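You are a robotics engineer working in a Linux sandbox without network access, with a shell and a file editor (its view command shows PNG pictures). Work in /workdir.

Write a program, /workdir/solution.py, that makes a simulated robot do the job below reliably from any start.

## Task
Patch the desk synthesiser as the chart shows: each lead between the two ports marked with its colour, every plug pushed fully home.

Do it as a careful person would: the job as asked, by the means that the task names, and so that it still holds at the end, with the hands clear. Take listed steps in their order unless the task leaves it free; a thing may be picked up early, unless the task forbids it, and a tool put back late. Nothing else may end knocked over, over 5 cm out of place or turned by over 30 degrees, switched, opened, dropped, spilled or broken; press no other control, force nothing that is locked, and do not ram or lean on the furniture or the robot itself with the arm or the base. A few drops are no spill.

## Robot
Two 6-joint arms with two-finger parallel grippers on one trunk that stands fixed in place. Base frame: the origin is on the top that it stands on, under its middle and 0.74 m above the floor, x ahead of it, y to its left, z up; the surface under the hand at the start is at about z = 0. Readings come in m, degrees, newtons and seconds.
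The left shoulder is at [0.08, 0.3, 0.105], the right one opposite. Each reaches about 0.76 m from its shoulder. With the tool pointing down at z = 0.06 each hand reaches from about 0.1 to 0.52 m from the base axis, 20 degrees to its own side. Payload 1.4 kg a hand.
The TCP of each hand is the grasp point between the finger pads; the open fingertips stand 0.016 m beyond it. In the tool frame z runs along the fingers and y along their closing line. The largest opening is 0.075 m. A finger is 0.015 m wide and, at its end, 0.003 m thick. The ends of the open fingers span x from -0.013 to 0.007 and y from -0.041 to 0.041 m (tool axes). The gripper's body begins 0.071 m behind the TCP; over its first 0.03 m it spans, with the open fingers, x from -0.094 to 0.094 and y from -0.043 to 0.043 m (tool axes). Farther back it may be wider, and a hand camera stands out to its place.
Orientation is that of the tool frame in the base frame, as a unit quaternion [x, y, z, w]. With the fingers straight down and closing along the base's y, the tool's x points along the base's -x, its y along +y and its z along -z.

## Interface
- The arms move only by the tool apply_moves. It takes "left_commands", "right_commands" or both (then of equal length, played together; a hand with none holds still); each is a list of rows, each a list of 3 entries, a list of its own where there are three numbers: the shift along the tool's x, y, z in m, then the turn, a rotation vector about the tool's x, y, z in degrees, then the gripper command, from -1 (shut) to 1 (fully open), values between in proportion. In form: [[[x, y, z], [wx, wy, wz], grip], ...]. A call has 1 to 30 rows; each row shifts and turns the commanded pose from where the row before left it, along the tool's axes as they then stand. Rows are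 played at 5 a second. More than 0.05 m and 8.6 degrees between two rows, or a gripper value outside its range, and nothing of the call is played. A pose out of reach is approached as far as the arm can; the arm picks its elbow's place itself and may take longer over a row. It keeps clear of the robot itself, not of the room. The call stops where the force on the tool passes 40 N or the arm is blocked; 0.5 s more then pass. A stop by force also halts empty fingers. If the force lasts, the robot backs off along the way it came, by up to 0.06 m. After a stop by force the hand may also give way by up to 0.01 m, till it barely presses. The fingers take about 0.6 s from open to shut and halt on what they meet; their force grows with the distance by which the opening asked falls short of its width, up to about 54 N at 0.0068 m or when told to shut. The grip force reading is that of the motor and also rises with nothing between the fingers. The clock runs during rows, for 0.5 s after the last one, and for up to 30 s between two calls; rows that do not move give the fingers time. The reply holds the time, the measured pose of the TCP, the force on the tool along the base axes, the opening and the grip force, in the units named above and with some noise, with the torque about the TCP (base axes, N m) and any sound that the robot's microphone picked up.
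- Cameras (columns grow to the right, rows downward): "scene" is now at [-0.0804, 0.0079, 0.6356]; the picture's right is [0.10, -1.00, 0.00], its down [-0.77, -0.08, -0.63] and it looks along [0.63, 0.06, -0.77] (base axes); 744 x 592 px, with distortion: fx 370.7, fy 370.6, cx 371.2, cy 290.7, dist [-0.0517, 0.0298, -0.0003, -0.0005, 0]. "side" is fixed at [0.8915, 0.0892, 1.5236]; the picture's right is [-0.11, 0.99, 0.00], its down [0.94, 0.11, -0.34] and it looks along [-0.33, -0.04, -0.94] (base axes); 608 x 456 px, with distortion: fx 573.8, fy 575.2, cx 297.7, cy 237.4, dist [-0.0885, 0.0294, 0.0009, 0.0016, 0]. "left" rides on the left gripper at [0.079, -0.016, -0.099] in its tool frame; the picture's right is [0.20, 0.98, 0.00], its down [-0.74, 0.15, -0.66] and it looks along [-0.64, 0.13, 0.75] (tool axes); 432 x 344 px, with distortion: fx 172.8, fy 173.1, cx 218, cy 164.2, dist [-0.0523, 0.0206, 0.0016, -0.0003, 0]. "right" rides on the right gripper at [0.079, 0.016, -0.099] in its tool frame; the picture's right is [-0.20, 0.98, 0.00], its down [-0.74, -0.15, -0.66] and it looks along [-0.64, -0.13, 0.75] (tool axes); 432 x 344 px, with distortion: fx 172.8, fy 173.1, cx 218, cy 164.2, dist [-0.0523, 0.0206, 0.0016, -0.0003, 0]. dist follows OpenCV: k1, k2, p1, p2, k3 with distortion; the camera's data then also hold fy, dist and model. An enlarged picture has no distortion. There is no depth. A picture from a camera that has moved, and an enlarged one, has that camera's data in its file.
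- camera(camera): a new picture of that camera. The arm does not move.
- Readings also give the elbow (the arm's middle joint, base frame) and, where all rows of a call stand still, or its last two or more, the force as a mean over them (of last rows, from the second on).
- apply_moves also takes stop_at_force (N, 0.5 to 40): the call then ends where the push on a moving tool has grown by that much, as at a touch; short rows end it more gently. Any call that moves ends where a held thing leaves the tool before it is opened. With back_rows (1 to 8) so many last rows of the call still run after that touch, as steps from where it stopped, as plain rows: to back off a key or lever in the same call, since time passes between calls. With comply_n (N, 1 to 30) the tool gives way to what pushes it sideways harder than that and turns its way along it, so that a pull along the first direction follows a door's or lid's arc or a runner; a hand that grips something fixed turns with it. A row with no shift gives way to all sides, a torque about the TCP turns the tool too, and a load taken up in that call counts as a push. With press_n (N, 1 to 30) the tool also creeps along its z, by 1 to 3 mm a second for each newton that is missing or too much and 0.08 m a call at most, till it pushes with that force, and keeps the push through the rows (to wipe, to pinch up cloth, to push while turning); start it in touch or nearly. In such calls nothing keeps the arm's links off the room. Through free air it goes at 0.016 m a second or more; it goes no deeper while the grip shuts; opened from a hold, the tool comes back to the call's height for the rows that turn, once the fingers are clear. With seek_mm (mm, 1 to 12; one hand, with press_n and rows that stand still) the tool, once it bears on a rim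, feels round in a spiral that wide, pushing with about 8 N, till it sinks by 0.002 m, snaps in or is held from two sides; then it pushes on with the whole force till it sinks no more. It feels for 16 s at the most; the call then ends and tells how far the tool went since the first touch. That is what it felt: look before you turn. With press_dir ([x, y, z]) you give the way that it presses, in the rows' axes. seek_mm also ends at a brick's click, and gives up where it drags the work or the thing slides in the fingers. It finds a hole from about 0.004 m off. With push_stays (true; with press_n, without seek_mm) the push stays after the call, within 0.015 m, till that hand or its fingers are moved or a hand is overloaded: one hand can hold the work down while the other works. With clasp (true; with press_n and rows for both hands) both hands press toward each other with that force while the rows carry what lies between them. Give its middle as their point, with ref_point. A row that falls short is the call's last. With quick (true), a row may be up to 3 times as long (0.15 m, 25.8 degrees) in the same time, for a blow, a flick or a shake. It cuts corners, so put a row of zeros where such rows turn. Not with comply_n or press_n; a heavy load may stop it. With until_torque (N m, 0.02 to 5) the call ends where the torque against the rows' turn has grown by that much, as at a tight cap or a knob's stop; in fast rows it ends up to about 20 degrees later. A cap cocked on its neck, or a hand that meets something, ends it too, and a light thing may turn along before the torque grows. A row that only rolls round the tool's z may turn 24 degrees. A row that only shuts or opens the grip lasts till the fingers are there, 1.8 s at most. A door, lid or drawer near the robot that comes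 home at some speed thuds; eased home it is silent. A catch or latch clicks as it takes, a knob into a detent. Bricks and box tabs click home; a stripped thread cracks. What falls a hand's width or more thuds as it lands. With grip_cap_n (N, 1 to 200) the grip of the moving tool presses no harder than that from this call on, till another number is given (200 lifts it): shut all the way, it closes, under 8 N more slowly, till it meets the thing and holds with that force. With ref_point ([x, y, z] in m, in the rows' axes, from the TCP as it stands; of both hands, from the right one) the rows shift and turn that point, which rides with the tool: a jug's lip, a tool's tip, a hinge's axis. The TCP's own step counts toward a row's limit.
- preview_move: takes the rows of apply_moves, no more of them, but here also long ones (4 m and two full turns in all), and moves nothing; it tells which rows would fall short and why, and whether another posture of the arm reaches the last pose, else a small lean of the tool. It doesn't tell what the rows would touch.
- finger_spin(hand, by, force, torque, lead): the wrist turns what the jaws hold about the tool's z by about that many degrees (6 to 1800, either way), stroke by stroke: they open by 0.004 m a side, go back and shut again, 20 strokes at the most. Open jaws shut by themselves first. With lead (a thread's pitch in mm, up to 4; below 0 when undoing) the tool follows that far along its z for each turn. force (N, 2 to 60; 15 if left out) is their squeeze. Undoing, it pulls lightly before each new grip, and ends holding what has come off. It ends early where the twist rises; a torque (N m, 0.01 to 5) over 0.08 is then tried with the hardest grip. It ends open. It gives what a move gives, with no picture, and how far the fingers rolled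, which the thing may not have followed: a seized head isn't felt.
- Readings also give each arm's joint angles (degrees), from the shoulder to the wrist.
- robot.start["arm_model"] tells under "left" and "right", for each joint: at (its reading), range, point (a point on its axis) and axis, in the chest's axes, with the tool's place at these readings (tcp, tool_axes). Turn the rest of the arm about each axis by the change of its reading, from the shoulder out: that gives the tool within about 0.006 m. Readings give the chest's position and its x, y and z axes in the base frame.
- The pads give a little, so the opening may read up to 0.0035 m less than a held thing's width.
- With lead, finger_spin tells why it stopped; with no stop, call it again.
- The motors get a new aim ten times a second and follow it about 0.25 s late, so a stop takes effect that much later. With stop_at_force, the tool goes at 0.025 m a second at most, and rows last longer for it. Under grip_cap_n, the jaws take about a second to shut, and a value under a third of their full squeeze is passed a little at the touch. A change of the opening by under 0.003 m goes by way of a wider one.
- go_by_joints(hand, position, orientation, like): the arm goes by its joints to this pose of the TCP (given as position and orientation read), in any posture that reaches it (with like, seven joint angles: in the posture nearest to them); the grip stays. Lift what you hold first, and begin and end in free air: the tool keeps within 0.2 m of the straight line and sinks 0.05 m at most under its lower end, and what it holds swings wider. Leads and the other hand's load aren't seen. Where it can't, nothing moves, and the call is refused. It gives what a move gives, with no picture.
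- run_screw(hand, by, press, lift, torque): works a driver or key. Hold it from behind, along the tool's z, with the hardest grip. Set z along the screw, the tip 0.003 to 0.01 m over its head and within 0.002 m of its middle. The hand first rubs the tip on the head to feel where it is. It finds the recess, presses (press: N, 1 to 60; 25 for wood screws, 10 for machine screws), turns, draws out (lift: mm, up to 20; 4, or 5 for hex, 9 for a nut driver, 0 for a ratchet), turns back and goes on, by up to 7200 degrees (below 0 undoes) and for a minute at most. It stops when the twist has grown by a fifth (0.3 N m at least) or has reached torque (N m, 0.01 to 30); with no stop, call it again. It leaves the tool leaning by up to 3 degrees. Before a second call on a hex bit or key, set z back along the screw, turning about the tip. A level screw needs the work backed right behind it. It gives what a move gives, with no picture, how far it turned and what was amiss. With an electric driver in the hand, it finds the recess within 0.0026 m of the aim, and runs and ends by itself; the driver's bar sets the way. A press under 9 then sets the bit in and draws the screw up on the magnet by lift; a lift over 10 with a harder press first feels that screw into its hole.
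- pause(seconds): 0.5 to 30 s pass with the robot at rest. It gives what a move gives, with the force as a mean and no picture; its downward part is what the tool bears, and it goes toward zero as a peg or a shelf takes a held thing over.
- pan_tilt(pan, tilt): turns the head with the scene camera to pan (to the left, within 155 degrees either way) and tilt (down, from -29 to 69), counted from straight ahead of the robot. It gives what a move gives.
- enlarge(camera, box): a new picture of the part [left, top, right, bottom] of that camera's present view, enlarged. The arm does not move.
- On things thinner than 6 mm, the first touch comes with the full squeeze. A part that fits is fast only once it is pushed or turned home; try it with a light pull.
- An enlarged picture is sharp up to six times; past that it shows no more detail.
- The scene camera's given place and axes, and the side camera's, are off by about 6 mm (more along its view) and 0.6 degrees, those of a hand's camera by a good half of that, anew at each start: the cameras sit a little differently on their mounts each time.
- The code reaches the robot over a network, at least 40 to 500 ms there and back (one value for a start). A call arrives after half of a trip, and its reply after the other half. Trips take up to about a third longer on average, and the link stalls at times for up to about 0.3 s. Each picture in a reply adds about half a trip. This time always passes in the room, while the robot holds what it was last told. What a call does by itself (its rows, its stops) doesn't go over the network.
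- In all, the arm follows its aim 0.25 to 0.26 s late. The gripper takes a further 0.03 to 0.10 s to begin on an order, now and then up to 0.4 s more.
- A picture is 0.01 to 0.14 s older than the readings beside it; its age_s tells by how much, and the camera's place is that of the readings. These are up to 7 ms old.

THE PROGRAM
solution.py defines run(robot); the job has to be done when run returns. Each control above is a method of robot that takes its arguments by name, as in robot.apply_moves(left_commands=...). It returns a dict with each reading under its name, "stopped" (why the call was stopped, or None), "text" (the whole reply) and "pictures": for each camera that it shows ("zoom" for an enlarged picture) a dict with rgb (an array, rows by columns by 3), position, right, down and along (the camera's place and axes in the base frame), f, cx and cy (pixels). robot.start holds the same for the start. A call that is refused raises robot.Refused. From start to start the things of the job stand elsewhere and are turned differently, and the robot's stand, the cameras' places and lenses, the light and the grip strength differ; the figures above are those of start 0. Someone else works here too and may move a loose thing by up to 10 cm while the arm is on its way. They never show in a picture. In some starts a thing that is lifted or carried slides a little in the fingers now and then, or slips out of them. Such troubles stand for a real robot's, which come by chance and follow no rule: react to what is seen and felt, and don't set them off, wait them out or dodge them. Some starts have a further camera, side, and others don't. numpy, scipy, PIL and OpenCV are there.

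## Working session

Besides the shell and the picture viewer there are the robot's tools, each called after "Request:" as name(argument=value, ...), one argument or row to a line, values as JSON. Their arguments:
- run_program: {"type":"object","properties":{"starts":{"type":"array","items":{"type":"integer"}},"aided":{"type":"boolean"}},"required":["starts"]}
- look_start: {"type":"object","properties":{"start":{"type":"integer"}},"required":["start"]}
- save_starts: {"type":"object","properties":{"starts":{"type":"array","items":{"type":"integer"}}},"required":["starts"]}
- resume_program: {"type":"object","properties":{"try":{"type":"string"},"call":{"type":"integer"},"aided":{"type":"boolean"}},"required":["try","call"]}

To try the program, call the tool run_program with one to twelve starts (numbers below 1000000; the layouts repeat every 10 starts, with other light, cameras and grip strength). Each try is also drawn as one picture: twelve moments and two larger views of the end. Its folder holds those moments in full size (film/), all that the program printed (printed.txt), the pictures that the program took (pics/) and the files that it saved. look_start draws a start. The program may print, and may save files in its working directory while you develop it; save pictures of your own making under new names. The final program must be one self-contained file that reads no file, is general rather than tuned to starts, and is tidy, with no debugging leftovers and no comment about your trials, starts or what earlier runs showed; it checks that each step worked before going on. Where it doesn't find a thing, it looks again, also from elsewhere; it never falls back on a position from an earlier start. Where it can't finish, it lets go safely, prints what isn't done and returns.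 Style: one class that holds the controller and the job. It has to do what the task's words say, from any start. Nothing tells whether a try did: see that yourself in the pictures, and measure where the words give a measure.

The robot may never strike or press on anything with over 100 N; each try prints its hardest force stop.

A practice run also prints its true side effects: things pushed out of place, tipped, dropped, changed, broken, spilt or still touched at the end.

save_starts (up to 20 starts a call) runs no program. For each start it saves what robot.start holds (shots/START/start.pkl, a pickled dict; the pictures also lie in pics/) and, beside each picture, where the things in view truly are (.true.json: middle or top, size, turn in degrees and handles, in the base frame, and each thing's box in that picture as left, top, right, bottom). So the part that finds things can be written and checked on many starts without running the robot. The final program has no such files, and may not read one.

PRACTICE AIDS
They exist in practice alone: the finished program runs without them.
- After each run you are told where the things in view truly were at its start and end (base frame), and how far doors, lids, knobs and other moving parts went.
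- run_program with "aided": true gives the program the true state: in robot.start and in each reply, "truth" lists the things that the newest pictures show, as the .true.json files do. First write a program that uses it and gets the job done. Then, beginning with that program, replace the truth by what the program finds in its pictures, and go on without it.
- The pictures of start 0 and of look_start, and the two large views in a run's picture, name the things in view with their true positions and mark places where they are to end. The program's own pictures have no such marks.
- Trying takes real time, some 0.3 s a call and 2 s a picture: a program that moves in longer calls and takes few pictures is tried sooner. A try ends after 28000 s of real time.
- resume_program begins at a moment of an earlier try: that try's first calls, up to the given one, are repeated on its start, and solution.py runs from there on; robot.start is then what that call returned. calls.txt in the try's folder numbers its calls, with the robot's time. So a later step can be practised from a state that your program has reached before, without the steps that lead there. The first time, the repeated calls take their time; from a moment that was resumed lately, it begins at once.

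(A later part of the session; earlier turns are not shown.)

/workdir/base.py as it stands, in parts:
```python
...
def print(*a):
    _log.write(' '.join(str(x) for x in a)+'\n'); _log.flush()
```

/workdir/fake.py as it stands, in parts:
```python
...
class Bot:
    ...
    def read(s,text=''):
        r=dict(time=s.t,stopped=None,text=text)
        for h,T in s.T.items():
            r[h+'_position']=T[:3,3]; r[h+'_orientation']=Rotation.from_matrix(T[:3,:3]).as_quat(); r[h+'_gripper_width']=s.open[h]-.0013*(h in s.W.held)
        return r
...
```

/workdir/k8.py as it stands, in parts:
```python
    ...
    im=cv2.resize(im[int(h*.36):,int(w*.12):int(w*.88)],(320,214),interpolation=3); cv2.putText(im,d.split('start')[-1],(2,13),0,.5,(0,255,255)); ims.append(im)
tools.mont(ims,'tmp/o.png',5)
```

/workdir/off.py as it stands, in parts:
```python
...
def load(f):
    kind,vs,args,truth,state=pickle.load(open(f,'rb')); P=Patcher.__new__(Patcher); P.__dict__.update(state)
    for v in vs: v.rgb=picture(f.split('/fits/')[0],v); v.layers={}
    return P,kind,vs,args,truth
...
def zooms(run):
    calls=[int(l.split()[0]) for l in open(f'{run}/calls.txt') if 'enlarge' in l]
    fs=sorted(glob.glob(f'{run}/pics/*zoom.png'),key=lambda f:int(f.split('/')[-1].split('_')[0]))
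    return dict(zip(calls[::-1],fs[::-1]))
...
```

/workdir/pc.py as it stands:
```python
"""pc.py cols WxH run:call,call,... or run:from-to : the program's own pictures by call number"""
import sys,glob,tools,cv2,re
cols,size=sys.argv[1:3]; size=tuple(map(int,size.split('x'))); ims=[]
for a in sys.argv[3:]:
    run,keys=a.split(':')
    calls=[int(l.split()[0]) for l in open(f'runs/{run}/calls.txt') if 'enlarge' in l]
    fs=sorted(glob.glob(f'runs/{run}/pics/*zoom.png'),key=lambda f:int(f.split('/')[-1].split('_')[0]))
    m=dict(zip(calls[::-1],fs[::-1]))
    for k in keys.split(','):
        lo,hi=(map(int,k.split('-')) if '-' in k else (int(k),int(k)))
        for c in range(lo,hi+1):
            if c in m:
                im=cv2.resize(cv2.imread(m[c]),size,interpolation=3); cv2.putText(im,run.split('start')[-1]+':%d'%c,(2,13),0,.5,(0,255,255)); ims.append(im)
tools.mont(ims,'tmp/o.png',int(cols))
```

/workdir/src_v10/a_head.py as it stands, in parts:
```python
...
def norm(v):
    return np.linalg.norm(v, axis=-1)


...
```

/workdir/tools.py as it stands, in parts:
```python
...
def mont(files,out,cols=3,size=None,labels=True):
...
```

Request:
run_program(
  starts=[100,101,102,103,104,105,106,107,108,109,111,115],
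)

```text
start 100: the program ran to its end; ended at 1289 s after 1072 calls; force stops 0; side effects: none; picture: runs/039_start100/film.png
truly, at the start (base frame, m): green synthesiser lead middle [0.339, -0.416, 0.003]; green patch plug middle [0.451, -0.425, 0.007], turned 63.0 degrees; green patch plug middle [0.435, -0.47, 0.007], turned -102.0 degrees; red synthesiser lead middle [0.518, -0.301, 0.012]; red patch plug middle [0.494, -0.192, 0.016], turned 136.0 degrees; red patch plug middle [0.542, -0.192, 0.016], turned 34.0 degrees; yellow synthesiser lead middle [0.398, -0.301, 0.012]; yellow patch plug middle [0.374, -0.192, 0.016], turned 134.0 degrees; yellow patch plug middle [0.422, -0.192, 0.016], turned 49.0 degrees; blue synthesiser lead middle [0.518, 0.341, 0.012]; blue patch plug middle [0.542, 0.232, 0.016], turned -33.0 degrees; blue patch plug middle [0.494, 0.232, 0.016], turned -132.0 degrees; white synthesiser lead middle [0.208, 0.456, 0.003]; white patch plug middle [0.283, 0.539, 0.007], turned 102.0 degrees; white patch plug middle [0.311, 0.5, 0.007], turned -30.0 degrees; orange synthesiser lead middle [0.398, 0.341, 0.012]
truly, at the end (base frame, m): green synthesiser lead middle [0.382, -0.082, 0.11]; green patch plug middle [0.451, -0.096, 0.059], turned -175.0 degrees; green patch plug middle [0.403, -0.038, 0.059], turned 85.0 degrees; red synthesiser lead middle [0.478, 0.031, 0.137]; red patch plug middle [0.499, -0.038, 0.059], turned 80.0 degrees; red patch plug middle [0.403, 0.02, 0.059], turned 82.0 degrees; yellow synthesiser lead middle [0.481, 0.079, 0.146]; yellow patch plug middle [0.499, 0.02, 0.059], turned 64.0 degrees; yellow patch plug middle [0.403, 0.078, 0.059], turned 44.0 degrees;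 blue synthesiser lead middle [0.497, 0.094, 0.094]; blue patch plug middle [0.451, 0.078, 0.059], turned -33.0 degrees; blue patch plug middle [0.451, 0.136, 0.059], turned -68.0 degrees; white synthesiser lead middle [0.437, 0.082, 0.132]; white patch plug middle [0.451, 0.02, 0.059], turned -44.0 degrees; white patch plug middle [0.499, 0.136, 0.059], turned 170.0 degrees; orange synthesiser lead middle [0.46, 0.023, 0.135]
All leads are patched.

start 101: the program ran to its end; ended at 1557 s after 1290 calls; force stops 0; side effects: none; picture: runs/039_start101/film.png
truly, at the start (base frame, m): green synthesiser lead middle [0.344, -0.442, 0.003]; green patch plug middle [0.454, -0.455, 0.007], turned 47.0 degrees; green patch plug middle [0.439, -0.501, 0.007], turned -85.0 degrees; red synthesiser lead middle [0.522, -0.288, 0.012]; red patch plug middle [0.498, -0.179, 0.016], turned 155.0 degrees; red patch plug middle [0.546, -0.179, 0.016], turned 25.0 degrees; yellow synthesiser lead middle [0.402, -0.288, 0.012]; yellow patch plug middle [0.378, -0.178, 0.016], turned 148.0 degrees; yellow patch plug middle [0.426, -0.178, 0.016], turned 32.0 degrees; blue synthesiser lead middle [0.523, 0.355, 0.012]; blue patch plug middle [0.547, 0.245, 0.016], turned -25.0 degrees; blue patch plug middle [0.499, 0.245, 0.016], turned -149.0 degrees; white synthesiser lead middle [0.342, 0.575, 0.003]; white patch plug middle [0.449, 0.543, 0.007], turned 38.0 degrees; white patch plug middle [0.426, 0.501, 0.007], turned -95.0 degrees; orange synthesiser lead middle [0.403, 0.355, 0.012]
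truly, at the end (base frame, m): green synthesiser lead middle [0.473, -0.028, 0.087]; green patch plug middle [0.407, -0.025, 0.059], turned 74.0 degrees; green patch plug middle [0.455, -0.083, 0.059], turned -143.0 degrees; red synthesiser lead middle [0.478, 0.056, 0.11]; red patch plug middle [0.503, -0.025, 0.059], turned 89.0 degrees; red patch plug middle [0.408, 0.033, 0.059], turned 80.0 degrees; yellow synthesiser lead middle [0.499, 0.091, 0.105]; yellow patch plug middle [0.504, 0.033, 0.059], turned 61.0 degrees; yellow patch plug middle [0.408, 0.091, 0.059], turned 39.0 degrees; blue synthesiser lead middle [0.503, 0.107, 0.083]; blue patch plug middle [0.456, 0.091, 0.059], turned -33.0 degrees; blue patch plug middle [0.456, 0.149, 0.059], turned -67.0 degrees; white synthesiser lead middle [0.527, 0.063, 0.121]; white patch plug middle [0.456, 0.033, 0.059], turned -76.0 degrees; white patch plug middle [0.504, 0.149, 0.059], turned -83.0 degrees; orange synthesiser lead middle [0.471, 0.036, 0.129]
Setback: the hanging red plug does not keep still.
All leads are patched.

start 102: the program ran to its end; ended at 1458 s after 1044 calls; force stops 0; side effects: none; picture: runs/039_start102/film.png
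truly, at the start (base frame, m): green synthesiser lead middle [0.222, -0.467, 0.003]; green patch plug middle [0.334, -0.466, 0.007], turned 54.0 degrees; green patch plug middle [0.324, -0.513, 0.007], turned -78.0 degrees; red synthesiser lead middle [0.518, -0.301, 0.012]; red patch plug middle [0.494, -0.192, 0.016], turned 155.0 degrees; red patch plug middle [0.542, -0.192, 0.016], turned 25.0 degrees; yellow synthesiser lead middle [0.398, -0.301, 0.012]; yellow patch plug middle [0.374, -0.192, 0.016], turned 148.0 degrees; yellow patch plug middle [0.422, -0.192, 0.016], turned 32.0 degrees; blue synthesiser lead middle [0.518, 0.341, 0.012]; blue patch plug middle [0.542, 0.232, 0.016], turned -24.0 degrees; blue patch plug middle [0.494, 0.232, 0.016], turned -149.0 degrees; white synthesiser lead middle [0.29, 0.57, 0.003]; white patch plug middle [0.401, 0.562, 0.007], turned 50.0 degrees; white patch plug middle [0.388, 0.516, 0.007], turned -82.0 degrees; orange synthesiser lead middle [0.398, 0.341, 0.012]
truly, at the end (base frame, m): green synthesiser lead middle [0.386, -0.086, 0.11]; green patch plug middle [0.451, -0.096, 0.059], turned -169.0 degrees; green patch plug middle [0.403, -0.038, 0.059], turned 75.0 degrees; red synthesiser lead middle [0.471, 0.035, 0.14]; red patch plug middle [0.499, -0.038, 0.059], turned 80.0 degrees; red patch plug middle [0.403, 0.02, 0.059], turned 82.0 degrees; yellow synthesiser lead middle [0.475, 0.065, 0.155]; yellow patch plug middle [0.499, 0.02, 0.059], turned 58.0 degrees; yellow patch plug middle [0.403, 0.078, 0.059], turned 49.0 degrees; blue synthesiser lead middle [0.465, 0.091, 0.159]; blue patch plug middle [0.451, 0.078, 0.059], turned -39.0 degrees; blue patch plug middle [0.451, 0.136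, 0.059], turned -71.0 degrees; white synthesiser lead middle [0.437, 0.074, 0.139]; white patch plug middle [0.499, 0.136, 0.059], turned -87.0 degrees; white patch plug middle [0.451, 0.02, 0.059], turned -8.0 degrees; orange synthesiser lead middle [0.457, 0.027, 0.136]
All leads are patched.

start 103: the program ran to its end; ended at 1598 s after 1081 calls; force stops 0; side effects: none; picture: runs/039_start103/film.png
truly, at the start (base frame, m): green synthesiser lead middle [0.221, -0.539, 0.003]; green patch plug middle [0.299, -0.46, 0.007], turned 100.0 degrees; green patch plug middle [0.325, -0.5, 0.007], turned -32.0 degrees; red synthesiser lead middle [0.518, -0.301, 0.012]; red patch plug middle [0.494, -0.192, 0.016], turned 155.0 degrees; red patch plug middle [0.542, -0.192, 0.016], turned 25.0 degrees; yellow synthesiser lead middle [0.398, -0.301, 0.012]; yellow patch plug middle [0.374, -0.192, 0.016], turned 148.0 degrees; yellow patch plug middle [0.422, -0.192, 0.016], turned 32.0 degrees; blue synthesiser lead middle [0.518, 0.341, 0.012]; blue patch plug middle [0.542, 0.232, 0.016], turned -24.0 degrees; blue patch plug middle [0.494, 0.232, 0.016], turned -149.0 degrees; white synthesiser lead middle [0.095, 0.46, 0.003]; white patch plug middle [0.194, 0.514, 0.007], turned 82.0 degrees; white patch plug middle [0.207, 0.467, 0.007], turned -50.0 degrees; orange synthesiser lead middle [0.398, 0.341, 0.012]
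truly, at the end (base frame, m): green synthesiser lead middle [0.391, -0.09, 0.096]; green patch plug middle [0.403, -0.038, 0.059], turned 43.0 degrees; green patch plug middle [0.451, -0.096, 0.059], turned 85.0 degrees; red synthesiser lead middle [0.459, 0.018, 0.133]; red patch plug middle [0.499, -0.038, 0.059], turned 78.0 degrees; red patch plug middle [0.403, 0.02, 0.059], turned 80.0 degrees; yellow synthesiser lead middle [0.483, 0.079, 0.143]; yellow patch plug middle [0.499, 0.02, 0.059], turned 56.0 degrees; yellow patch plug middle [0.403, 0.078, 0.059], turned 59.0 degrees; blue synthesiser lead middle [0.409, 0.106, 0.087]; blue patch plug middle [0.451, 0.136, 0.059], turned -66.0 degrees; blue patch plug middle [0.451, 0.078, 0.059], turned -21.0 degrees; white synthesiser lead middle [0.444, 0.069, 0.139]; white patch plug middle [0.451, 0.02, 0.059], turned -32.0 degrees; white patch plug middle [0.499, 0.136, 0.059], turned 159.0 degrees; orange synthesiser lead middle [0.466, 0.025, 0.134]
All leads are patched.

start 104: the program ran to its end; ended at 1550 s after 1152 calls; force stops 0; side effects: none; picture: runs/039_start104/film.png
truly, at the start (base frame, m): green synthesiser lead middle [0.163, -0.514, 0.003]; green patch plug middle [0.258, -0.456, 0.007], turned 86.0 degrees; green patch plug middle [0.274, -0.501, 0.007], turned -46.0 degrees; red synthesiser lead middle [0.518, -0.301, 0.012]; red patch plug middle [0.494, -0.192, 0.016], turned 155.0 degrees; red patch plug middle [0.542, -0.192, 0.016], turned 25.0 degrees; yellow synthesiser lead middle [0.398, -0.301, 0.012]; yellow patch plug middle [0.374, -0.192, 0.016], turned 148.0 degrees; yellow patch plug middle [0.422, -0.192, 0.016], turned 32.0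 degrees; blue synthesiser lead middle [0.518, 0.341, 0.012]; blue patch plug middle [0.542, 0.232, 0.016], turned -24.0 degrees; blue patch plug middle [0.494, 0.232, 0.016], turned -149.0 degrees; white synthesiser lead middle [0.291, 0.515, 0.003]; white patch plug middle [0.402, 0.505, 0.007], turned 49.0 degrees; white patch plug middle [0.388, 0.459, 0.007], turned -84.0 degrees; orange synthesiser lead middle [0.398, 0.341, 0.012]
truly, at the end (base frame, m): green synthesiser lead middle [0.391, -0.093, 0.097]; green patch plug middle [0.403, -0.038, 0.059], turned 41.0 degrees; green patch plug middle [0.451, -0.096, 0.059], turned 92.0 degrees; red synthesiser lead middle [0.474, 0.031, 0.142]; red patch plug middle [0.499, -0.038, 0.059], turned 93.0 degrees; red patch plug middle [0.403, 0.02, 0.059], turned 76.0 degrees; yellow synthesiser lead middle [0.476, 0.064, 0.154]; yellow patch plug middle [0.499, 0.02, 0.059], turned 59.0 degrees; yellow patch plug middle [0.403, 0.078, 0.059], turned 52.0 degrees; blue synthesiser lead middle [0.47, 0.093, 0.159]; blue patch plug middle [0.451, 0.078, 0.059], turned -36.0 degrees; blue patch plug middle [0.451, 0.136, 0.059], turned -68.0 degrees; white synthesiser lead middle [0.44, 0.079, 0.136]; white patch plug middle [0.451, 0.02, 0.059], turned -54.0 degrees; white patch plug middle [0.499, 0.136, 0.059], turned 176.0 degrees; orange synthesiser lead middle [0.457, 0.023, 0.136]
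All leads are patched.

start 105: the program ran to its end; ended at 1650 s after 1168 calls; force stops 0; side effects: none; picture: runs/039_start105/film.png
truly, at the start (base frame, m): green synthesiser lead middle [0.14, -0.508, 0.003]; green patch plug middle [0.247, -0.541, 0.007], turned 37.0 degrees; green patch plug middle [0.223, -0.583, 0.007], turned -95.0 degrees; red synthesiser lead middle [0.518, -0.401, 0.012]; red patch plug middle [0.494, -0.292, 0.016], turned 155.0 degrees; red patch plug middle [0.542, -0.292, 0.016], turned 25.0 degrees; yellow synthesiser lead middle [0.398, -0.401, 0.012]; yellow patch plug middle [0.374, -0.292, 0.016], turned 148.0 degrees; yellow patch plug middle [0.422, -0.292, 0.016], turned 32.0 degrees; blue synthesiser lead middle [0.518, 0.241, 0.012]; blue patch plug middle [0.542, 0.132, 0.016], turned -24.0 degrees; blue patch plug middle [0.494, 0.132, 0.016], turned -149.0 degrees; white synthesiser lead middle [0.306, 0.388, 0.003]; white patch plug middle [0.416, 0.404, 0.007], turned 63.0 degrees; white patch plug middle [0.413, 0.356, 0.007], turned -70.0 degrees; orange synthesiser lead middle [0.398, 0.241, 0.012]
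truly, at the end (base frame, m): green synthesiser lead middle [0.399, -0.178, 0.101]; green patch plug middle [0.451, -0.196, 0.059], turned -173.0 degrees; green patch plug middle [0.403, -0.138, 0.059], turned 82.0 degrees; red synthesiser lead middle [0.458, -0.08, 0.133]; red patch plug middle [0.499, -0.138, 0.059], turned 67.0 degrees; red patch plug middle [0.403, -0.08, 0.059], turned 81.0 degrees; yellow synthesiser lead middle [0.482, -0.023, 0.145]; yellow patch plug middle [0.499, -0.08, 0.059], turned 54.0 degrees; yellow patch plug middle [0.403, -0.022, 0.059], turned 45.0 degrees; blue synthesiser lead middle [0.405, 0.008, 0.086]; blue patch plug middle [0.451, 0.036, 0.059], turned -81.0 degrees; blue patch plug middle [0.451, -0.022, 0.059], turned -18.0 degrees; white synthesiser lead middle [0.434, -0.025, 0.131]; white patch plug middle [0.451, -0.08, 0.059], turned -45.0 degrees; white patch plug middle [0.499, 0.036, 0.059], turned 148.0 degrees; orange synthesiser lead middle [0.464, -0.075, 0.135]
All leads are patched.

start 106: the program ran to its end; ended at 1510 s after 1174 calls; force stops 0; side effects: none; picture: runs/039_start106/film.png
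truly, at the start (base frame, m): green synthesiser lead middle [0.288, -0.491, 0.003]; green patch plug middle [0.377, -0.423, 0.007], turned 91.0 degrees; green patch plug middle [0.397, -0.467, 0.007], turned -41.0 degrees; red synthesiser lead middle [0.518, -0.301, 0.012]; red patch plug middle [0.494, -0.192, 0.016], turned 155.0 degrees; red patch plug middle [0.542, -0.192, 0.016], turned 25.0 degrees; yellow synthesiser lead middle [0.398, -0.301, 0.012]; yellow patch plug middle [0.374, -0.192, 0.016], turned 148.0 degrees; yellow patch plug middle [0.422, -0.192, 0.016], turned 32.0 degrees; blue synthesiser lead middle [0.518, 0.341, 0.012]; blue patch plug middle [0.542, 0.232, 0.016], turned -24.0 degrees; blue patch plug middle [0.494, 0.232, 0.016], turned -149.0 degrees; white synthesiser lead middle [0.167, 0.545, 0.003]; white patch plug middle [0.276, 0.523, 0.007], turned 43.0 degrees; white patch plug middle [0.257, 0.479, 0.007], turned -90.0 degrees; orange synthesiser lead middle [0.398, 0.341, 0.012]
truly, at the end (base frame, m): green synthesiser lead middle [0.398, -0.065, 0.08]; green patch plug middle [0.403, -0.038, 0.059], turned 87.0 degrees; green patch plug middle [0.451, -0.096, 0.059], turned 77.0 degrees; red synthesiser lead middle [0.473, 0.034, 0.139]; red patch plug middle [0.499, -0.038, 0.059], turned 83.0 degrees; red patch plug middle [0.403, 0.02, 0.059], turned 77.0 degrees; yellow synthesiser lead middle [0.477, 0.064, 0.154]; yellow patch plug middle [0.499, 0.02, 0.059], turned 64.0 degrees; yellow patch plug middle [0.403, 0.078, 0.059], turned 43.0 degrees; blue synthesiser lead middle [0.466, 0.09, 0.158]; blue patch plug middle [0.451, 0.078, 0.059], turned -51.0 degrees; blue patch plug middle [0.451, 0.136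, 0.059], turned -62.0 degrees; white synthesiser lead middle [0.439, 0.074, 0.138]; white patch plug middle [0.499, 0.136, 0.059], turned -81.0 degrees; white patch plug middle [0.451, 0.02, 0.059], turned -3.0 degrees; orange synthesiser lead middle [0.458, 0.026, 0.136]
All leads are patched.

start 107: the program ran to its end; ended at 1340 s after 1048 calls; force stops 0; side effects: none; picture: runs/039_start107/film.png
truly, at the start (base frame, m): green synthesiser lead middle [0.321, -0.559, 0.003]; green patch plug middle [0.393, -0.474, 0.007], turned 123.0 degrees; green patch plug middle [0.422, -0.512, 0.007], turned 122.0 degrees; red synthesiser lead middle [0.518, -0.301, 0.012]; red patch plug middle [0.494, -0.192, 0.016], turned 155.0 degrees; red patch plug middle [0.542, -0.192, 0.016], turned 25.0 degrees; yellow synthesiser lead middle [0.398, -0.301, 0.012]; yellow patch plug middle [0.374, -0.192, 0.016], turned 148.0 degrees; yellow patch plug middle [0.422, -0.192, 0.016], turned 32.0 degrees; blue synthesiser lead middle [0.518, 0.341, 0.012]; blue patch plug middle [0.542, 0.232, 0.016], turned -24.0 degrees; blue patch plug middle [0.494, 0.232, 0.016], turned -149.0 degrees; white synthesiser lead middle [0.33, 0.541, 0.003]; white patch plug middle [0.442, 0.538, 0.007], turned 53.0 degrees; white patch plug middle [0.431, 0.491, 0.007], turned -79.0 degrees; orange synthesiser lead middle [0.398, 0.341, 0.012]
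truly, at the end (base frame, m): green synthesiser lead middle [0.447, -0.018, 0.117]; green patch plug middle [0.451, -0.096, 0.059], turned 84.0 degrees; green patch plug middle [0.403, -0.038, 0.059], turned 70.0 degrees; red synthesiser lead middle [0.475, 0.031, 0.142]; red patch plug middle [0.499, -0.038, 0.059], turned 73.0 degrees; red patch plug middle [0.403, 0.02, 0.059], turned 89.0 degrees; yellow synthesiser lead middle [0.477, 0.066, 0.153]; yellow patch plug middle [0.499, 0.02, 0.059], turned 62.0 degrees; yellow patch plug middle [0.403, 0.078, 0.059], turned 42.0 degrees; blue synthesiser lead middle [0.469, 0.093, 0.159]; blue patch plug middle [0.451, 0.078, 0.059], turned -48.0 degrees; blue patch plug middle [0.451, 0.136, 0.059], turned -65.0 degrees; white synthesiser lead middle [0.446, 0.076, 0.143]; white patch plug middle [0.451, 0.02, 0.059], turned -44.0 degrees; white patch plug middle [0.499, 0.136, 0.059], turned 167.0 degrees; orange synthesiser lead middle [0.458, 0.025, 0.136]
All leads are patched.

start 108: the program ran to its end; ended at 1401 s after 1195 calls; force stops 0; side effects: none; picture: runs/039_start108/film.png
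truly, at the start (base frame, m): green synthesiser lead middle [0.251, -0.436, 0.003]; green patch plug middle [0.363, -0.441, 0.007], turned 51.0 degrees; green patch plug middle [0.35, -0.488, 0.007], turned -81.0 degrees; red synthesiser lead middle [0.518, -0.301, 0.012]; red patch plug middle [0.494, -0.192, 0.016], turned 155.0 degrees; red patch plug middle [0.542, -0.192, 0.016], turned 25.0 degrees; yellow synthesiser lead middle [0.398, -0.301, 0.012]; yellow patch plug middle [0.374, -0.192, 0.016], turned 148.0 degrees; yellow patch plug middle [0.422, -0.192, 0.016], turned 32.0 degrees; blue synthesiser lead middle [0.518, 0.341, 0.012]; blue patch plug middle [0.542, 0.232, 0.016], turned -24.0 degrees; blue patch plug middle [0.494, 0.232, 0.016], turned -149.0 degrees; white synthesiser lead middle [0.307, 0.547, 0.003]; white patch plug middle [0.418, 0.537, 0.007], turned 49.0 degrees; white patch plug middle [0.403, 0.491, 0.007], turned -83.0 degrees; orange synthesiser lead middle [0.398, 0.341, 0.012]
truly, at the end (base frame, m): green synthesiser lead middle [0.4, -0.089, 0.099]; green patch plug middle [0.451, -0.096, 0.059], turned -167.0 degrees; green patch plug middle [0.403, -0.038, 0.059], turned 100.0 degrees; red synthesiser lead middle [0.472, 0.039, 0.133]; red patch plug middle [0.499, -0.038, 0.059], turned 84.0 degrees; red patch plug middle [0.403, 0.02, 0.059], turned 81.0 degrees; yellow synthesiser lead middle [0.43, 0.017, 0.086]; yellow patch plug middle [0.403, 0.078, 0.059], turned 22.0 degrees; yellow patch plug middle [0.499, 0.02, 0.059], turned 66.0 degrees; blue synthesiser lead middle [0.5, 0.108, 0.087]; blue patch plug middle [0.451, 0.136, 0.059], turned 158.0 degrees; blue patch plug middle [0.451, 0.078,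 0.059], turned -43.0 degrees; white synthesiser lead middle [0.435, 0.08, 0.126]; white patch plug middle [0.499, 0.136, 0.059], turned -87.0 degrees; white patch plug middle [0.451, 0.02, 0.059], turned -5.0 degrees; orange synthesiser lead middle [0.463, 0.025, 0.134]
All leads are patched.

start 109: the program ran to its end; ended at 1223 s after 1034 calls; force stops 0; side effects: none; picture: runs/039_start109/film.png
truly, at the start (base frame, m): green synthesiser lead middle [0.348, -0.496, 0.003]; green patch plug middle [0.443, -0.437, 0.007], turned 86.0 degrees; green patch plug middle [0.459, -0.482, 0.007], turned -46.0 degrees; red synthesiser lead middle [0.518, -0.301, 0.012]; red patch plug middle [0.494, -0.192, 0.016], turned 155.0 degrees; red patch plug middle [0.542, -0.192, 0.016], turned 25.0 degrees; yellow synthesiser lead middle [0.398, -0.301, 0.012]; yellow patch plug middle [0.374, -0.192, 0.016], turned 148.0 degrees; yellow patch plug middle [0.422, -0.192, 0.016], turned 32.0 degrees; blue synthesiser lead middle [0.518, 0.341, 0.012]; blue patch plug middle [0.542, 0.232, 0.016], turned -24.0 degrees; blue patch plug middle [0.494, 0.232, 0.016], turned -149.0 degrees; white synthesiser lead middle [0.142, 0.507, 0.003]; white patch plug middle [0.253, 0.497, 0.007], turned 49.0 degrees; white patch plug middle [0.239, 0.452, 0.007], turned -83.0 degrees; orange synthesiser lead middle [0.398, 0.341, 0.012]
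truly, at the end (base frame, m): green synthesiser lead middle [0.387, -0.087, 0.101]; green patch plug middle [0.451, -0.096, 0.059], turned -176.0 degrees; green patch plug middle [0.403, -0.038, 0.059], turned 86.0 degrees; red synthesiser lead middle [0.473, 0.037, 0.134]; red patch plug middle [0.499, -0.038, 0.059], turned 84.0 degrees; red patch plug middle [0.403, 0.02, 0.059], turned 79.0 degrees; yellow synthesiser lead middle [0.481, 0.077, 0.147]; yellow patch plug middle [0.499, 0.02, 0.059], turned 62.0 degrees; yellow patch plug middle [0.403, 0.078, 0.059], turned 45.0 degrees; blue synthesiser lead middle [0.408, 0.094, 0.092]; blue patch plug middle [0.451, 0.078, 0.059], turned -33.0 degrees; blue patch plug middle [0.451, 0.136, 0.059], turned 167.0 degrees; white synthesiser lead middle [0.436, 0.077, 0.131]; white patch plug middle [0.499, 0.136, 0.059], turned -85.0 degrees; white patch plug middle [0.451, 0.02, 0.059], turned -3.0 degrees; orange synthesiser lead middle [0.462, 0.026, 0.135]
All leads are patched.

start 111: the program ran to its end; ended at 1739 s after 1186 calls; force stops 0; side effects: none; picture: runs/039_start111/film.png
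truly, at the start (base frame, m): green synthesiser lead middle [0.344, -0.442, 0.003]; green patch plug middle [0.454, -0.455, 0.007], turned 47.0 degrees; green patch plug middle [0.439, -0.501, 0.007], turned -85.0 degrees; red synthesiser lead middle [0.522, -0.288, 0.012]; red patch plug middle [0.498, -0.179, 0.016], turned 155.0 degrees; red patch plug middle [0.546, -0.179, 0.016], turned 25.0 degrees; yellow synthesiser lead middle [0.402, -0.288, 0.012]; yellow patch plug middle [0.378, -0.178, 0.016], turned 148.0 degrees; yellow patch plug middle [0.426, -0.178, 0.016], turned 32.0 degrees; blue synthesiser lead middle [0.523, 0.355, 0.012]; blue patch plug middle [0.547, 0.245, 0.016], turned -25.0 degrees; blue patch plug middle [0.499, 0.245, 0.016], turned -149.0 degrees; white synthesiser lead middle [0.342, 0.575, 0.003]; white patch plug middle [0.449, 0.543, 0.007], turned 38.0 degrees; white patch plug middle [0.426, 0.501, 0.007], turned -95.0 degrees; orange synthesiser lead middle [0.403, 0.355, 0.012]
truly, at the end (base frame, m): green synthesiser lead middle [0.474, -0.028, 0.088]; green patch plug middle [0.407, -0.024, 0.059], turned 77.0 degrees; green patch plug middle [0.455, -0.082, 0.059], turned -142.0 degrees; red synthesiser lead middle [0.479, 0.056, 0.117]; red patch plug middle [0.503, -0.024, 0.059], turned 91.0 degrees; red patch plug middle [0.407, 0.034, 0.059], turned 75.0 degrees; yellow synthesiser lead middle [0.498, 0.09, 0.102]; yellow patch plug middle [0.503, 0.034, 0.059], turned 50.0 degrees; yellow patch plug middle [0.408, 0.092, 0.059], turned 46.0 degrees; blue synthesiser lead middle [0.414, 0.118, 0.086]; blue patch plug middle [0.456, 0.15, 0.059], turned -66.0 degrees; blue patch plug middle [0.456, 0.092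, 0.059], turned -25.0 degrees; white synthesiser lead middle [0.525, 0.062, 0.122]; white patch plug middle [0.455, 0.034, 0.059], turned -86.0 degrees; white patch plug middle [0.504, 0.15, 0.059], turned -82.0 degrees; orange synthesiser lead middle [0.471, 0.037, 0.131]
Setback: the hanging red plug does not keep still.
Setback: the white plug is not between the fingers.
All leads are patched.

start 115: the program ran to its end; ended at 1570 s after 1229 calls; force stops 0; side effects: none; picture: runs/039_start115/film.png
truly, at the start (base frame, m): green synthesiser lead middle [0.14, -0.508, 0.003]; green patch plug middle [0.247, -0.541, 0.007], turned 37.0 degrees; green patch plug middle [0.223, -0.583, 0.007], turned -95.0 degrees; red synthesiser lead middle [0.518, -0.401, 0.012]; red patch plug middle [0.494, -0.292, 0.016], turned 155.0 degrees; red patch plug middle [0.542, -0.292, 0.016], turned 25.0 degrees; yellow synthesiser lead middle [0.398, -0.401, 0.012]; yellow patch plug middle [0.374, -0.292, 0.016], turned 148.0 degrees; yellow patch plug middle [0.422, -0.292, 0.016], turned 32.0 degrees; blue synthesiser lead middle [0.518, 0.241, 0.012]; blue patch plug middle [0.542, 0.132, 0.016], turned -24.0 degrees; blue patch plug middle [0.494, 0.132, 0.016], turned -149.0 degrees; white synthesiser lead middle [0.306, 0.388, 0.003]; white patch plug middle [0.416, 0.404, 0.007], turned 63.0 degrees; white patch plug middle [0.413, 0.356, 0.007], turned -70.0 degrees; orange synthesiser lead middle [0.398, 0.241, 0.012]
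truly, at the end (base frame, m): green synthesiser lead middle [0.394, -0.175, 0.098]; green patch plug middle [0.451, -0.196, 0.059], turned 179.0 degrees; green patch plug middle [0.403, -0.138, 0.059], turned 93.0 degrees; red synthesiser lead middle [0.458, -0.083, 0.135]; red patch plug middle [0.499, -0.138, 0.059], turned 71.0 degrees; red patch plug middle [0.403, -0.08, 0.059], turned 77.0 degrees; yellow synthesiser lead middle [0.48, -0.02, 0.147]; yellow patch plug middle [0.499, -0.08, 0.059], turned 56.0 degrees; yellow patch plug middle [0.403, -0.022, 0.059], turned 50.0 degrees; blue synthesiser lead middle [0.403, 0.006, 0.087]; blue patch plug middle [0.451, 0.036, 0.059], turned -92.0 degrees; blue patch plug middle [0.451, -0.022, 0.059], turned -18.0 degrees; white synthesiser lead middle [0.441, -0.03, 0.138]; white patch plug middle [0.451, -0.08, 0.059], turned -44.0 degrees; white patch plug middle [0.499, 0.036, 0.059], turned 152.0 degrees; orange synthesiser lead middle [0.462, -0.076, 0.136]
All leads are patched.
```

```bash
cd /workdir && cp solution.py solution_v10.txt && python3 - <<'EOF'
import glob,cv2,tools,json
ims=[]
for run in sorted(glob.glob('runs/039_start*')):
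    fs=sorted(glob.glob(f'{run}/pics/*zoom.png'),key=lambda f:int(f.split('/')[-1].split('_')[0]))[-12:]
    for f in fs[2:4]:
        im=cv2.imread(f); h,w=im.shape[:2]
        im=cv2.resize(im[h//2-80:h//2+100,w//2-90:w//2+90],(240,240),interpolation=2); cv2.putText(im,run[-3:],(2,14),0,.5,(0,255,255)); ims.append(im)
tools.mont(ims,'tmp/o.png',6)
EOF
tail -3 runs/039_start111/calls.txt | cut -c1-250; cat runs/039_start*/calls.txt | grep -i -o -E '(stopped|heard|blocked|thud|pop|slip|left the|lean)[^;]{0,80}' | sed -E 's/row [0-9]+/row N/' | sort | uniq -c | sort -rn | head -20
```

```text
1184 1737.7 s enlarge
1185 1738.4 s enlarge
1186 1738.9 s enlarge
```

View /workdir/tmp/o.png

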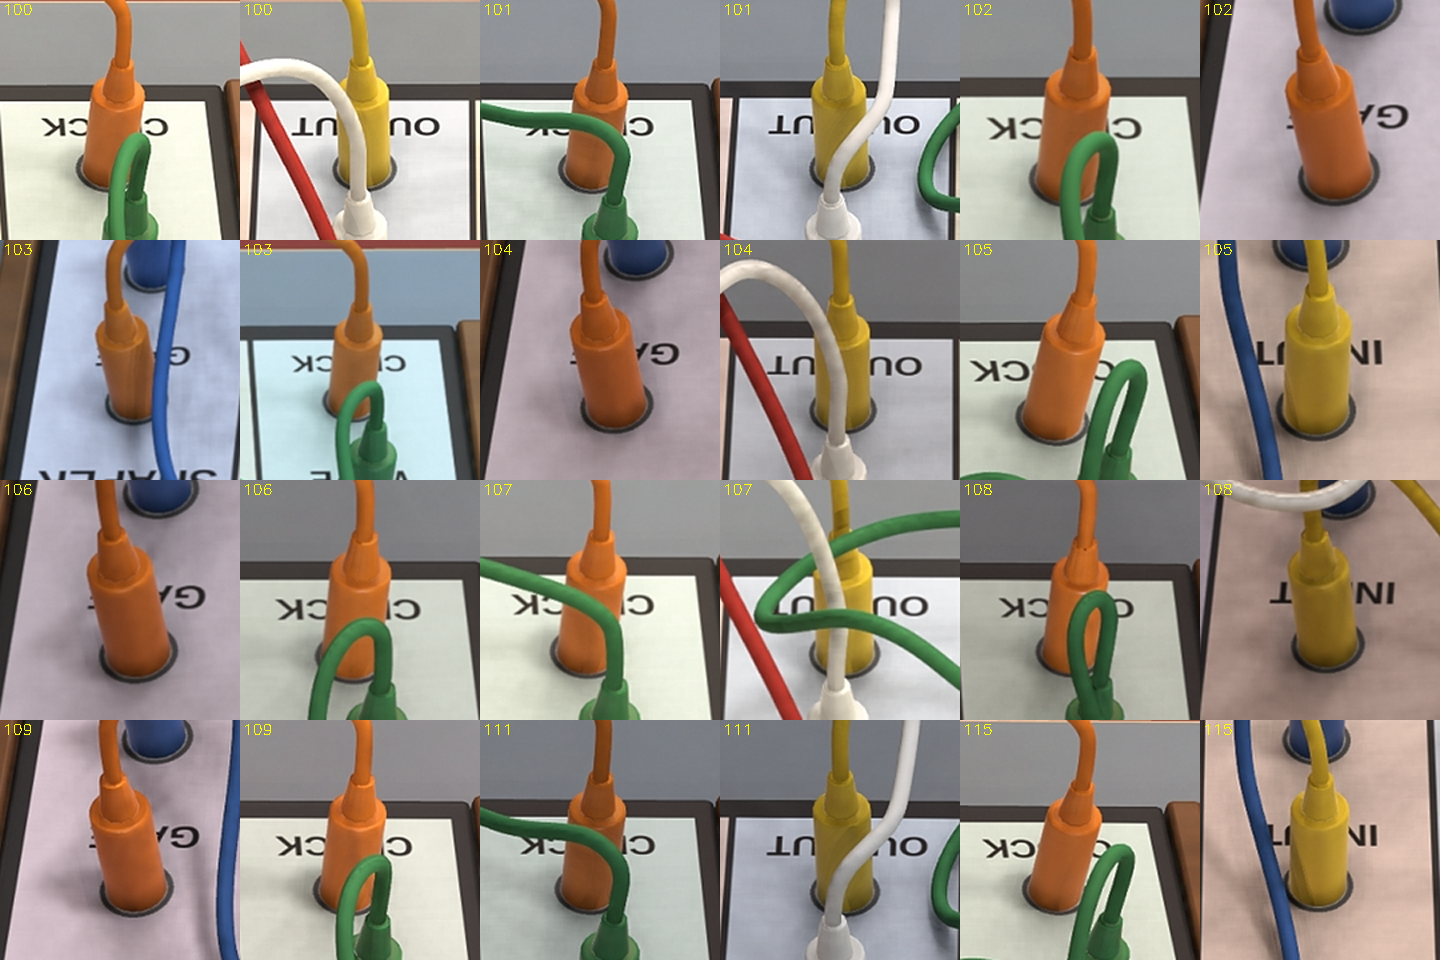

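```bash
cd /workdir && python3 - <<'EOF'
import glob,cv2,tools,json
ims=[];whole=[]
for run in sorted(glob.glob('runs/039_start*')):
    fs=sorted(glob.glob(f'{run}/pics/*zoom.png'),key=lambda f:int(f.split('/')[-1].split('_')[0]))
    L=open(run+'/calls.txt').read().strip().split('\n'); n=0
    while 'enlarge' in L[-1-n]: n+=1
    off=run[-3:] not in('102','103','106','109')
    print(run[-3:],len(fs),sum('enlarge' in l for l in L),'trailing',n,[f.split('/')[-1][:4] for f in fs[-3:]])
    im=cv2.resize(cv2.imread(fs[-13-off]),(465,370),interpolation=3); cv2.putText(im,run[-3:],(2,14),0,.5,(0,255,255)); whole.append(im)
    if off:
        im=cv2.imread(fs[-11]); h,w=im.shape[:2]
        im=cv2.resize(im[h//2-80:h//2+100,w//2-90:w//2+90],(240,240),interpolation=2); cv2.putText(im,run[-3:],(2,14),0,.5,(0,255,255)); ims.append(im)
tools.mont(ims,'tmp/o.png',4); tools.mont(whole,'tmp/o2.png',4)
EOF
cut -d' ' -f4- runs/039_start*/calls.txt | sort | uniq -c | sort -rn | head
```

```text
100 384 384 trailing 15 ['1127', '1128', '1129']
101 464 464 trailing 15 ['1347', '1348', '1349']
102 358 358 trailing 14 ['1102', '1103', '1104']
103 373 373 trailing 14 ['1141', '1142', '1143']
104 374 374 trailing 15 ['1211', '1212', '1213']
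105 383 383 trailing 15 ['1227', '1228', '1229']
106 382 382 trailing 14 ['1232', '1233', '1234']
107 370 370 trailing 15 ['1103', '1104', '1105']
108 405 405 trailing 15 ['1252', '1253', '1254']
109 361 361 trailing 14 ['1089', '1090', '1091']
111 432 432 trailing 15 ['1246', '1247', '1248']
115 391 391 trailing 15 ['1287', '1288', '1289']
   8560 apply_moves
   4677 enlarge
    340 pause
     72 go_by_joints
     12 pan_tilt
     12 camera
```

View /workdir/tmp/o.png

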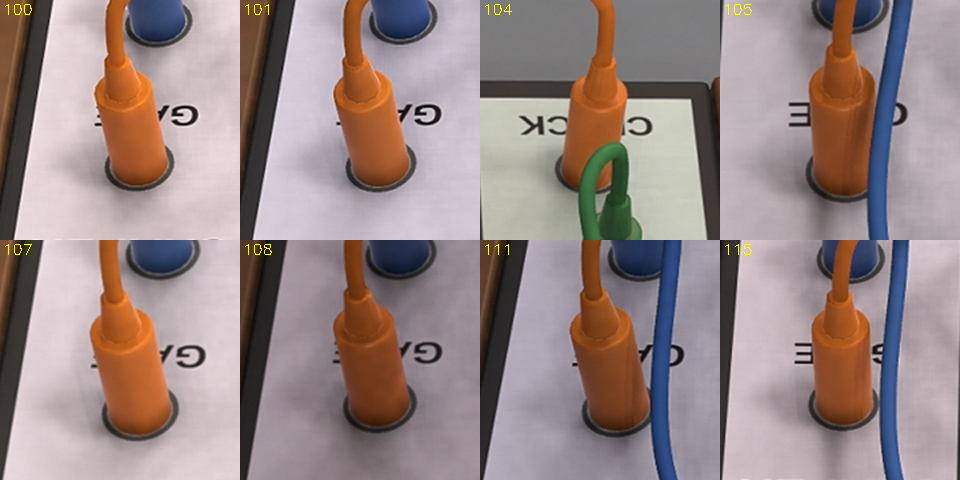

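View /workdir/tmp/o2.png

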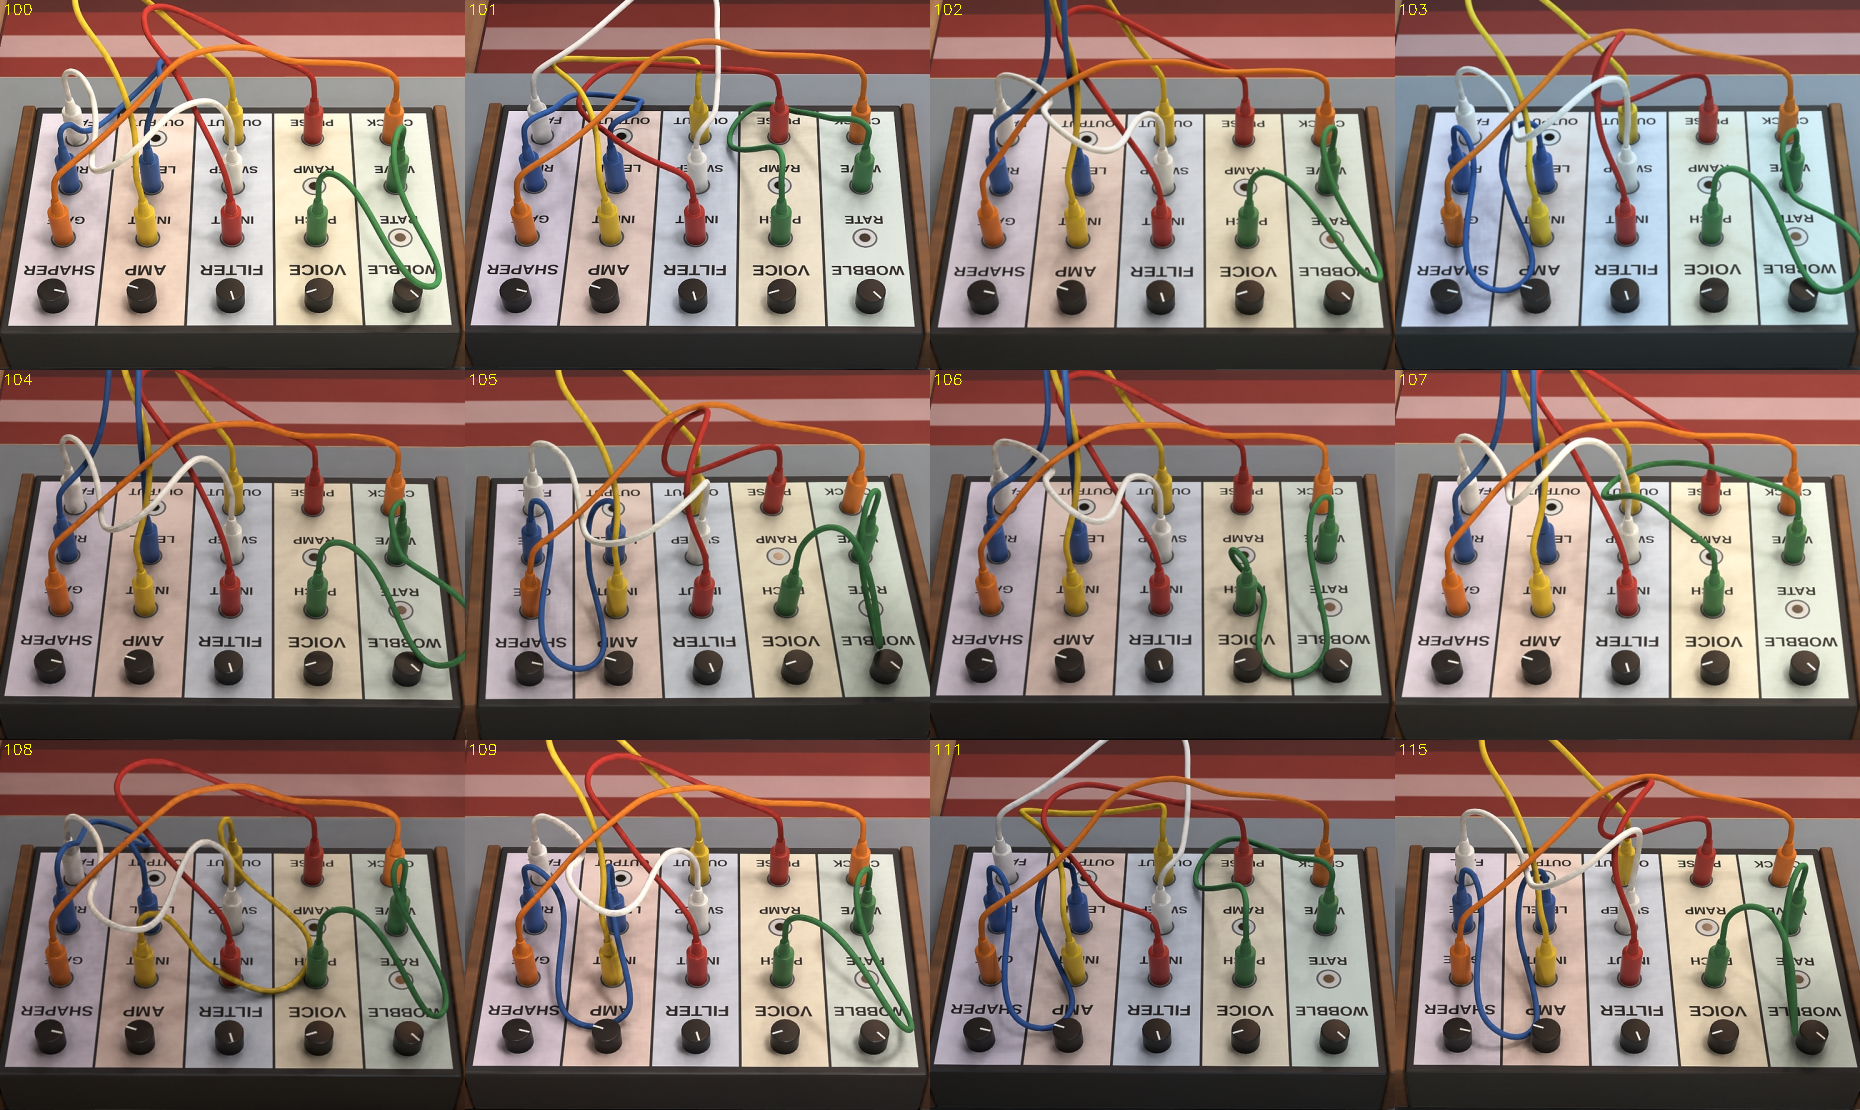

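```bash
cd /workdir && python3 - <<'EOF'
import glob,cv2,tools,json,numpy as np
from off import zooms
ims=[]
for run in sorted(glob.glob('runs/039_start*')):
    m=zooms(run)
    for c in sorted(m):
        j=json.load(open(m[c][:-4]+'.json'))
        if 30<c<60 and j['position'][0]>0.1 and j['along'][0]<-.3 and json.load(open(m[min(k for k in m if k>c)][:-4]+'.json'))['position'][0]<0:
            im=cv2.resize(cv2.imread(m[c]),(432,344)); cv2.putText(im,run[-3:],(2,14),0,.5,(0,255,255)); ims.append(im); break
tools.mont(ims,'tmp/o2.png',4)
for s in ('101','111'):
    L=[l.split() for l in open(f'runs/039_start{s}/calls.txt') if l[0].isdigit()]
    print(s,[l[0] for l in L if l[3]=='pause'])
EOF
```

```text
101 ['62', '68', '71', '74', '82', '239', '259', '265', '268', '276', '279', '286', '412', '423', '606', '610', '616', '619', '622', '629', '636', '639', '642', '645', '648', '651', '654', '657', '660', '663', '668', '925', '931', '934', '937', '940', '943', '946', '949', '956', '1157', '1163', '1166', '1169']
111 ['61', '67', '70', '73', '263', '283', '294', '413', '419', '422', '609', '613', '619', '626', '629', '636', '647', '650', '653', '656', '659', '662', '665', '668', '673', '810', '816', '819', '822', '825', '828', '844', '848', '854', '857', '860', '1057', '1068']
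```

View /workdir/tmp/o2.png

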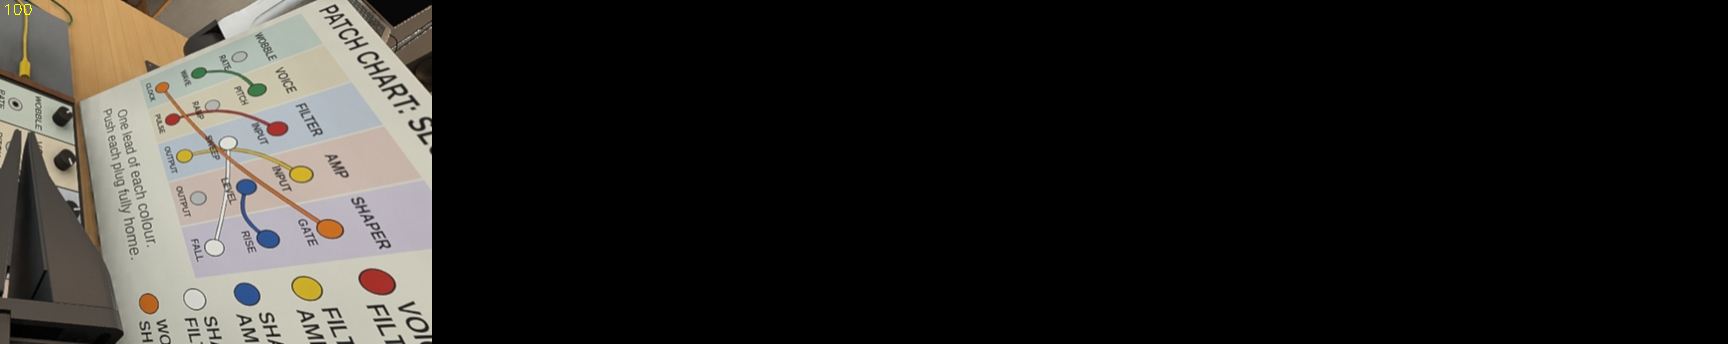

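```bash
cd /workdir && python3 - <<'EOF'
import glob,cv2,tools,json,numpy as np
from off import zooms
ims=[]
for run in sorted(glob.glob('runs/039_start*')):
    m=zooms(run); ks=sorted(m); w=lambda c:cv2.imread(m[c]).shape
    scene=json.load(open(m[ks[0]][:-4]+'.json'))['position']
    far=lambda c:np.linalg.norm(np.subtract(json.load(open(m[c][:-4]+'.json'))['position'],scene))>.05
    c=next(a for a,b in zip(ks,ks[1:]) if far(a) and not far(b))
    im=cv2.resize(cv2.imread(m[c]),(400,320)); cv2.putText(im,run[-3:],(2,14),0,.5,(0,255,255)); ims.append(im)
tools.mont(ims,'tmp/o2.png',4)
EOF
python3 pc.py 8 220x175 039_start101:630-631,640-641,652-653,661-662 039_start111:637-638,648-649,657-658,666-667,811-846
```

```text
(no output)
```

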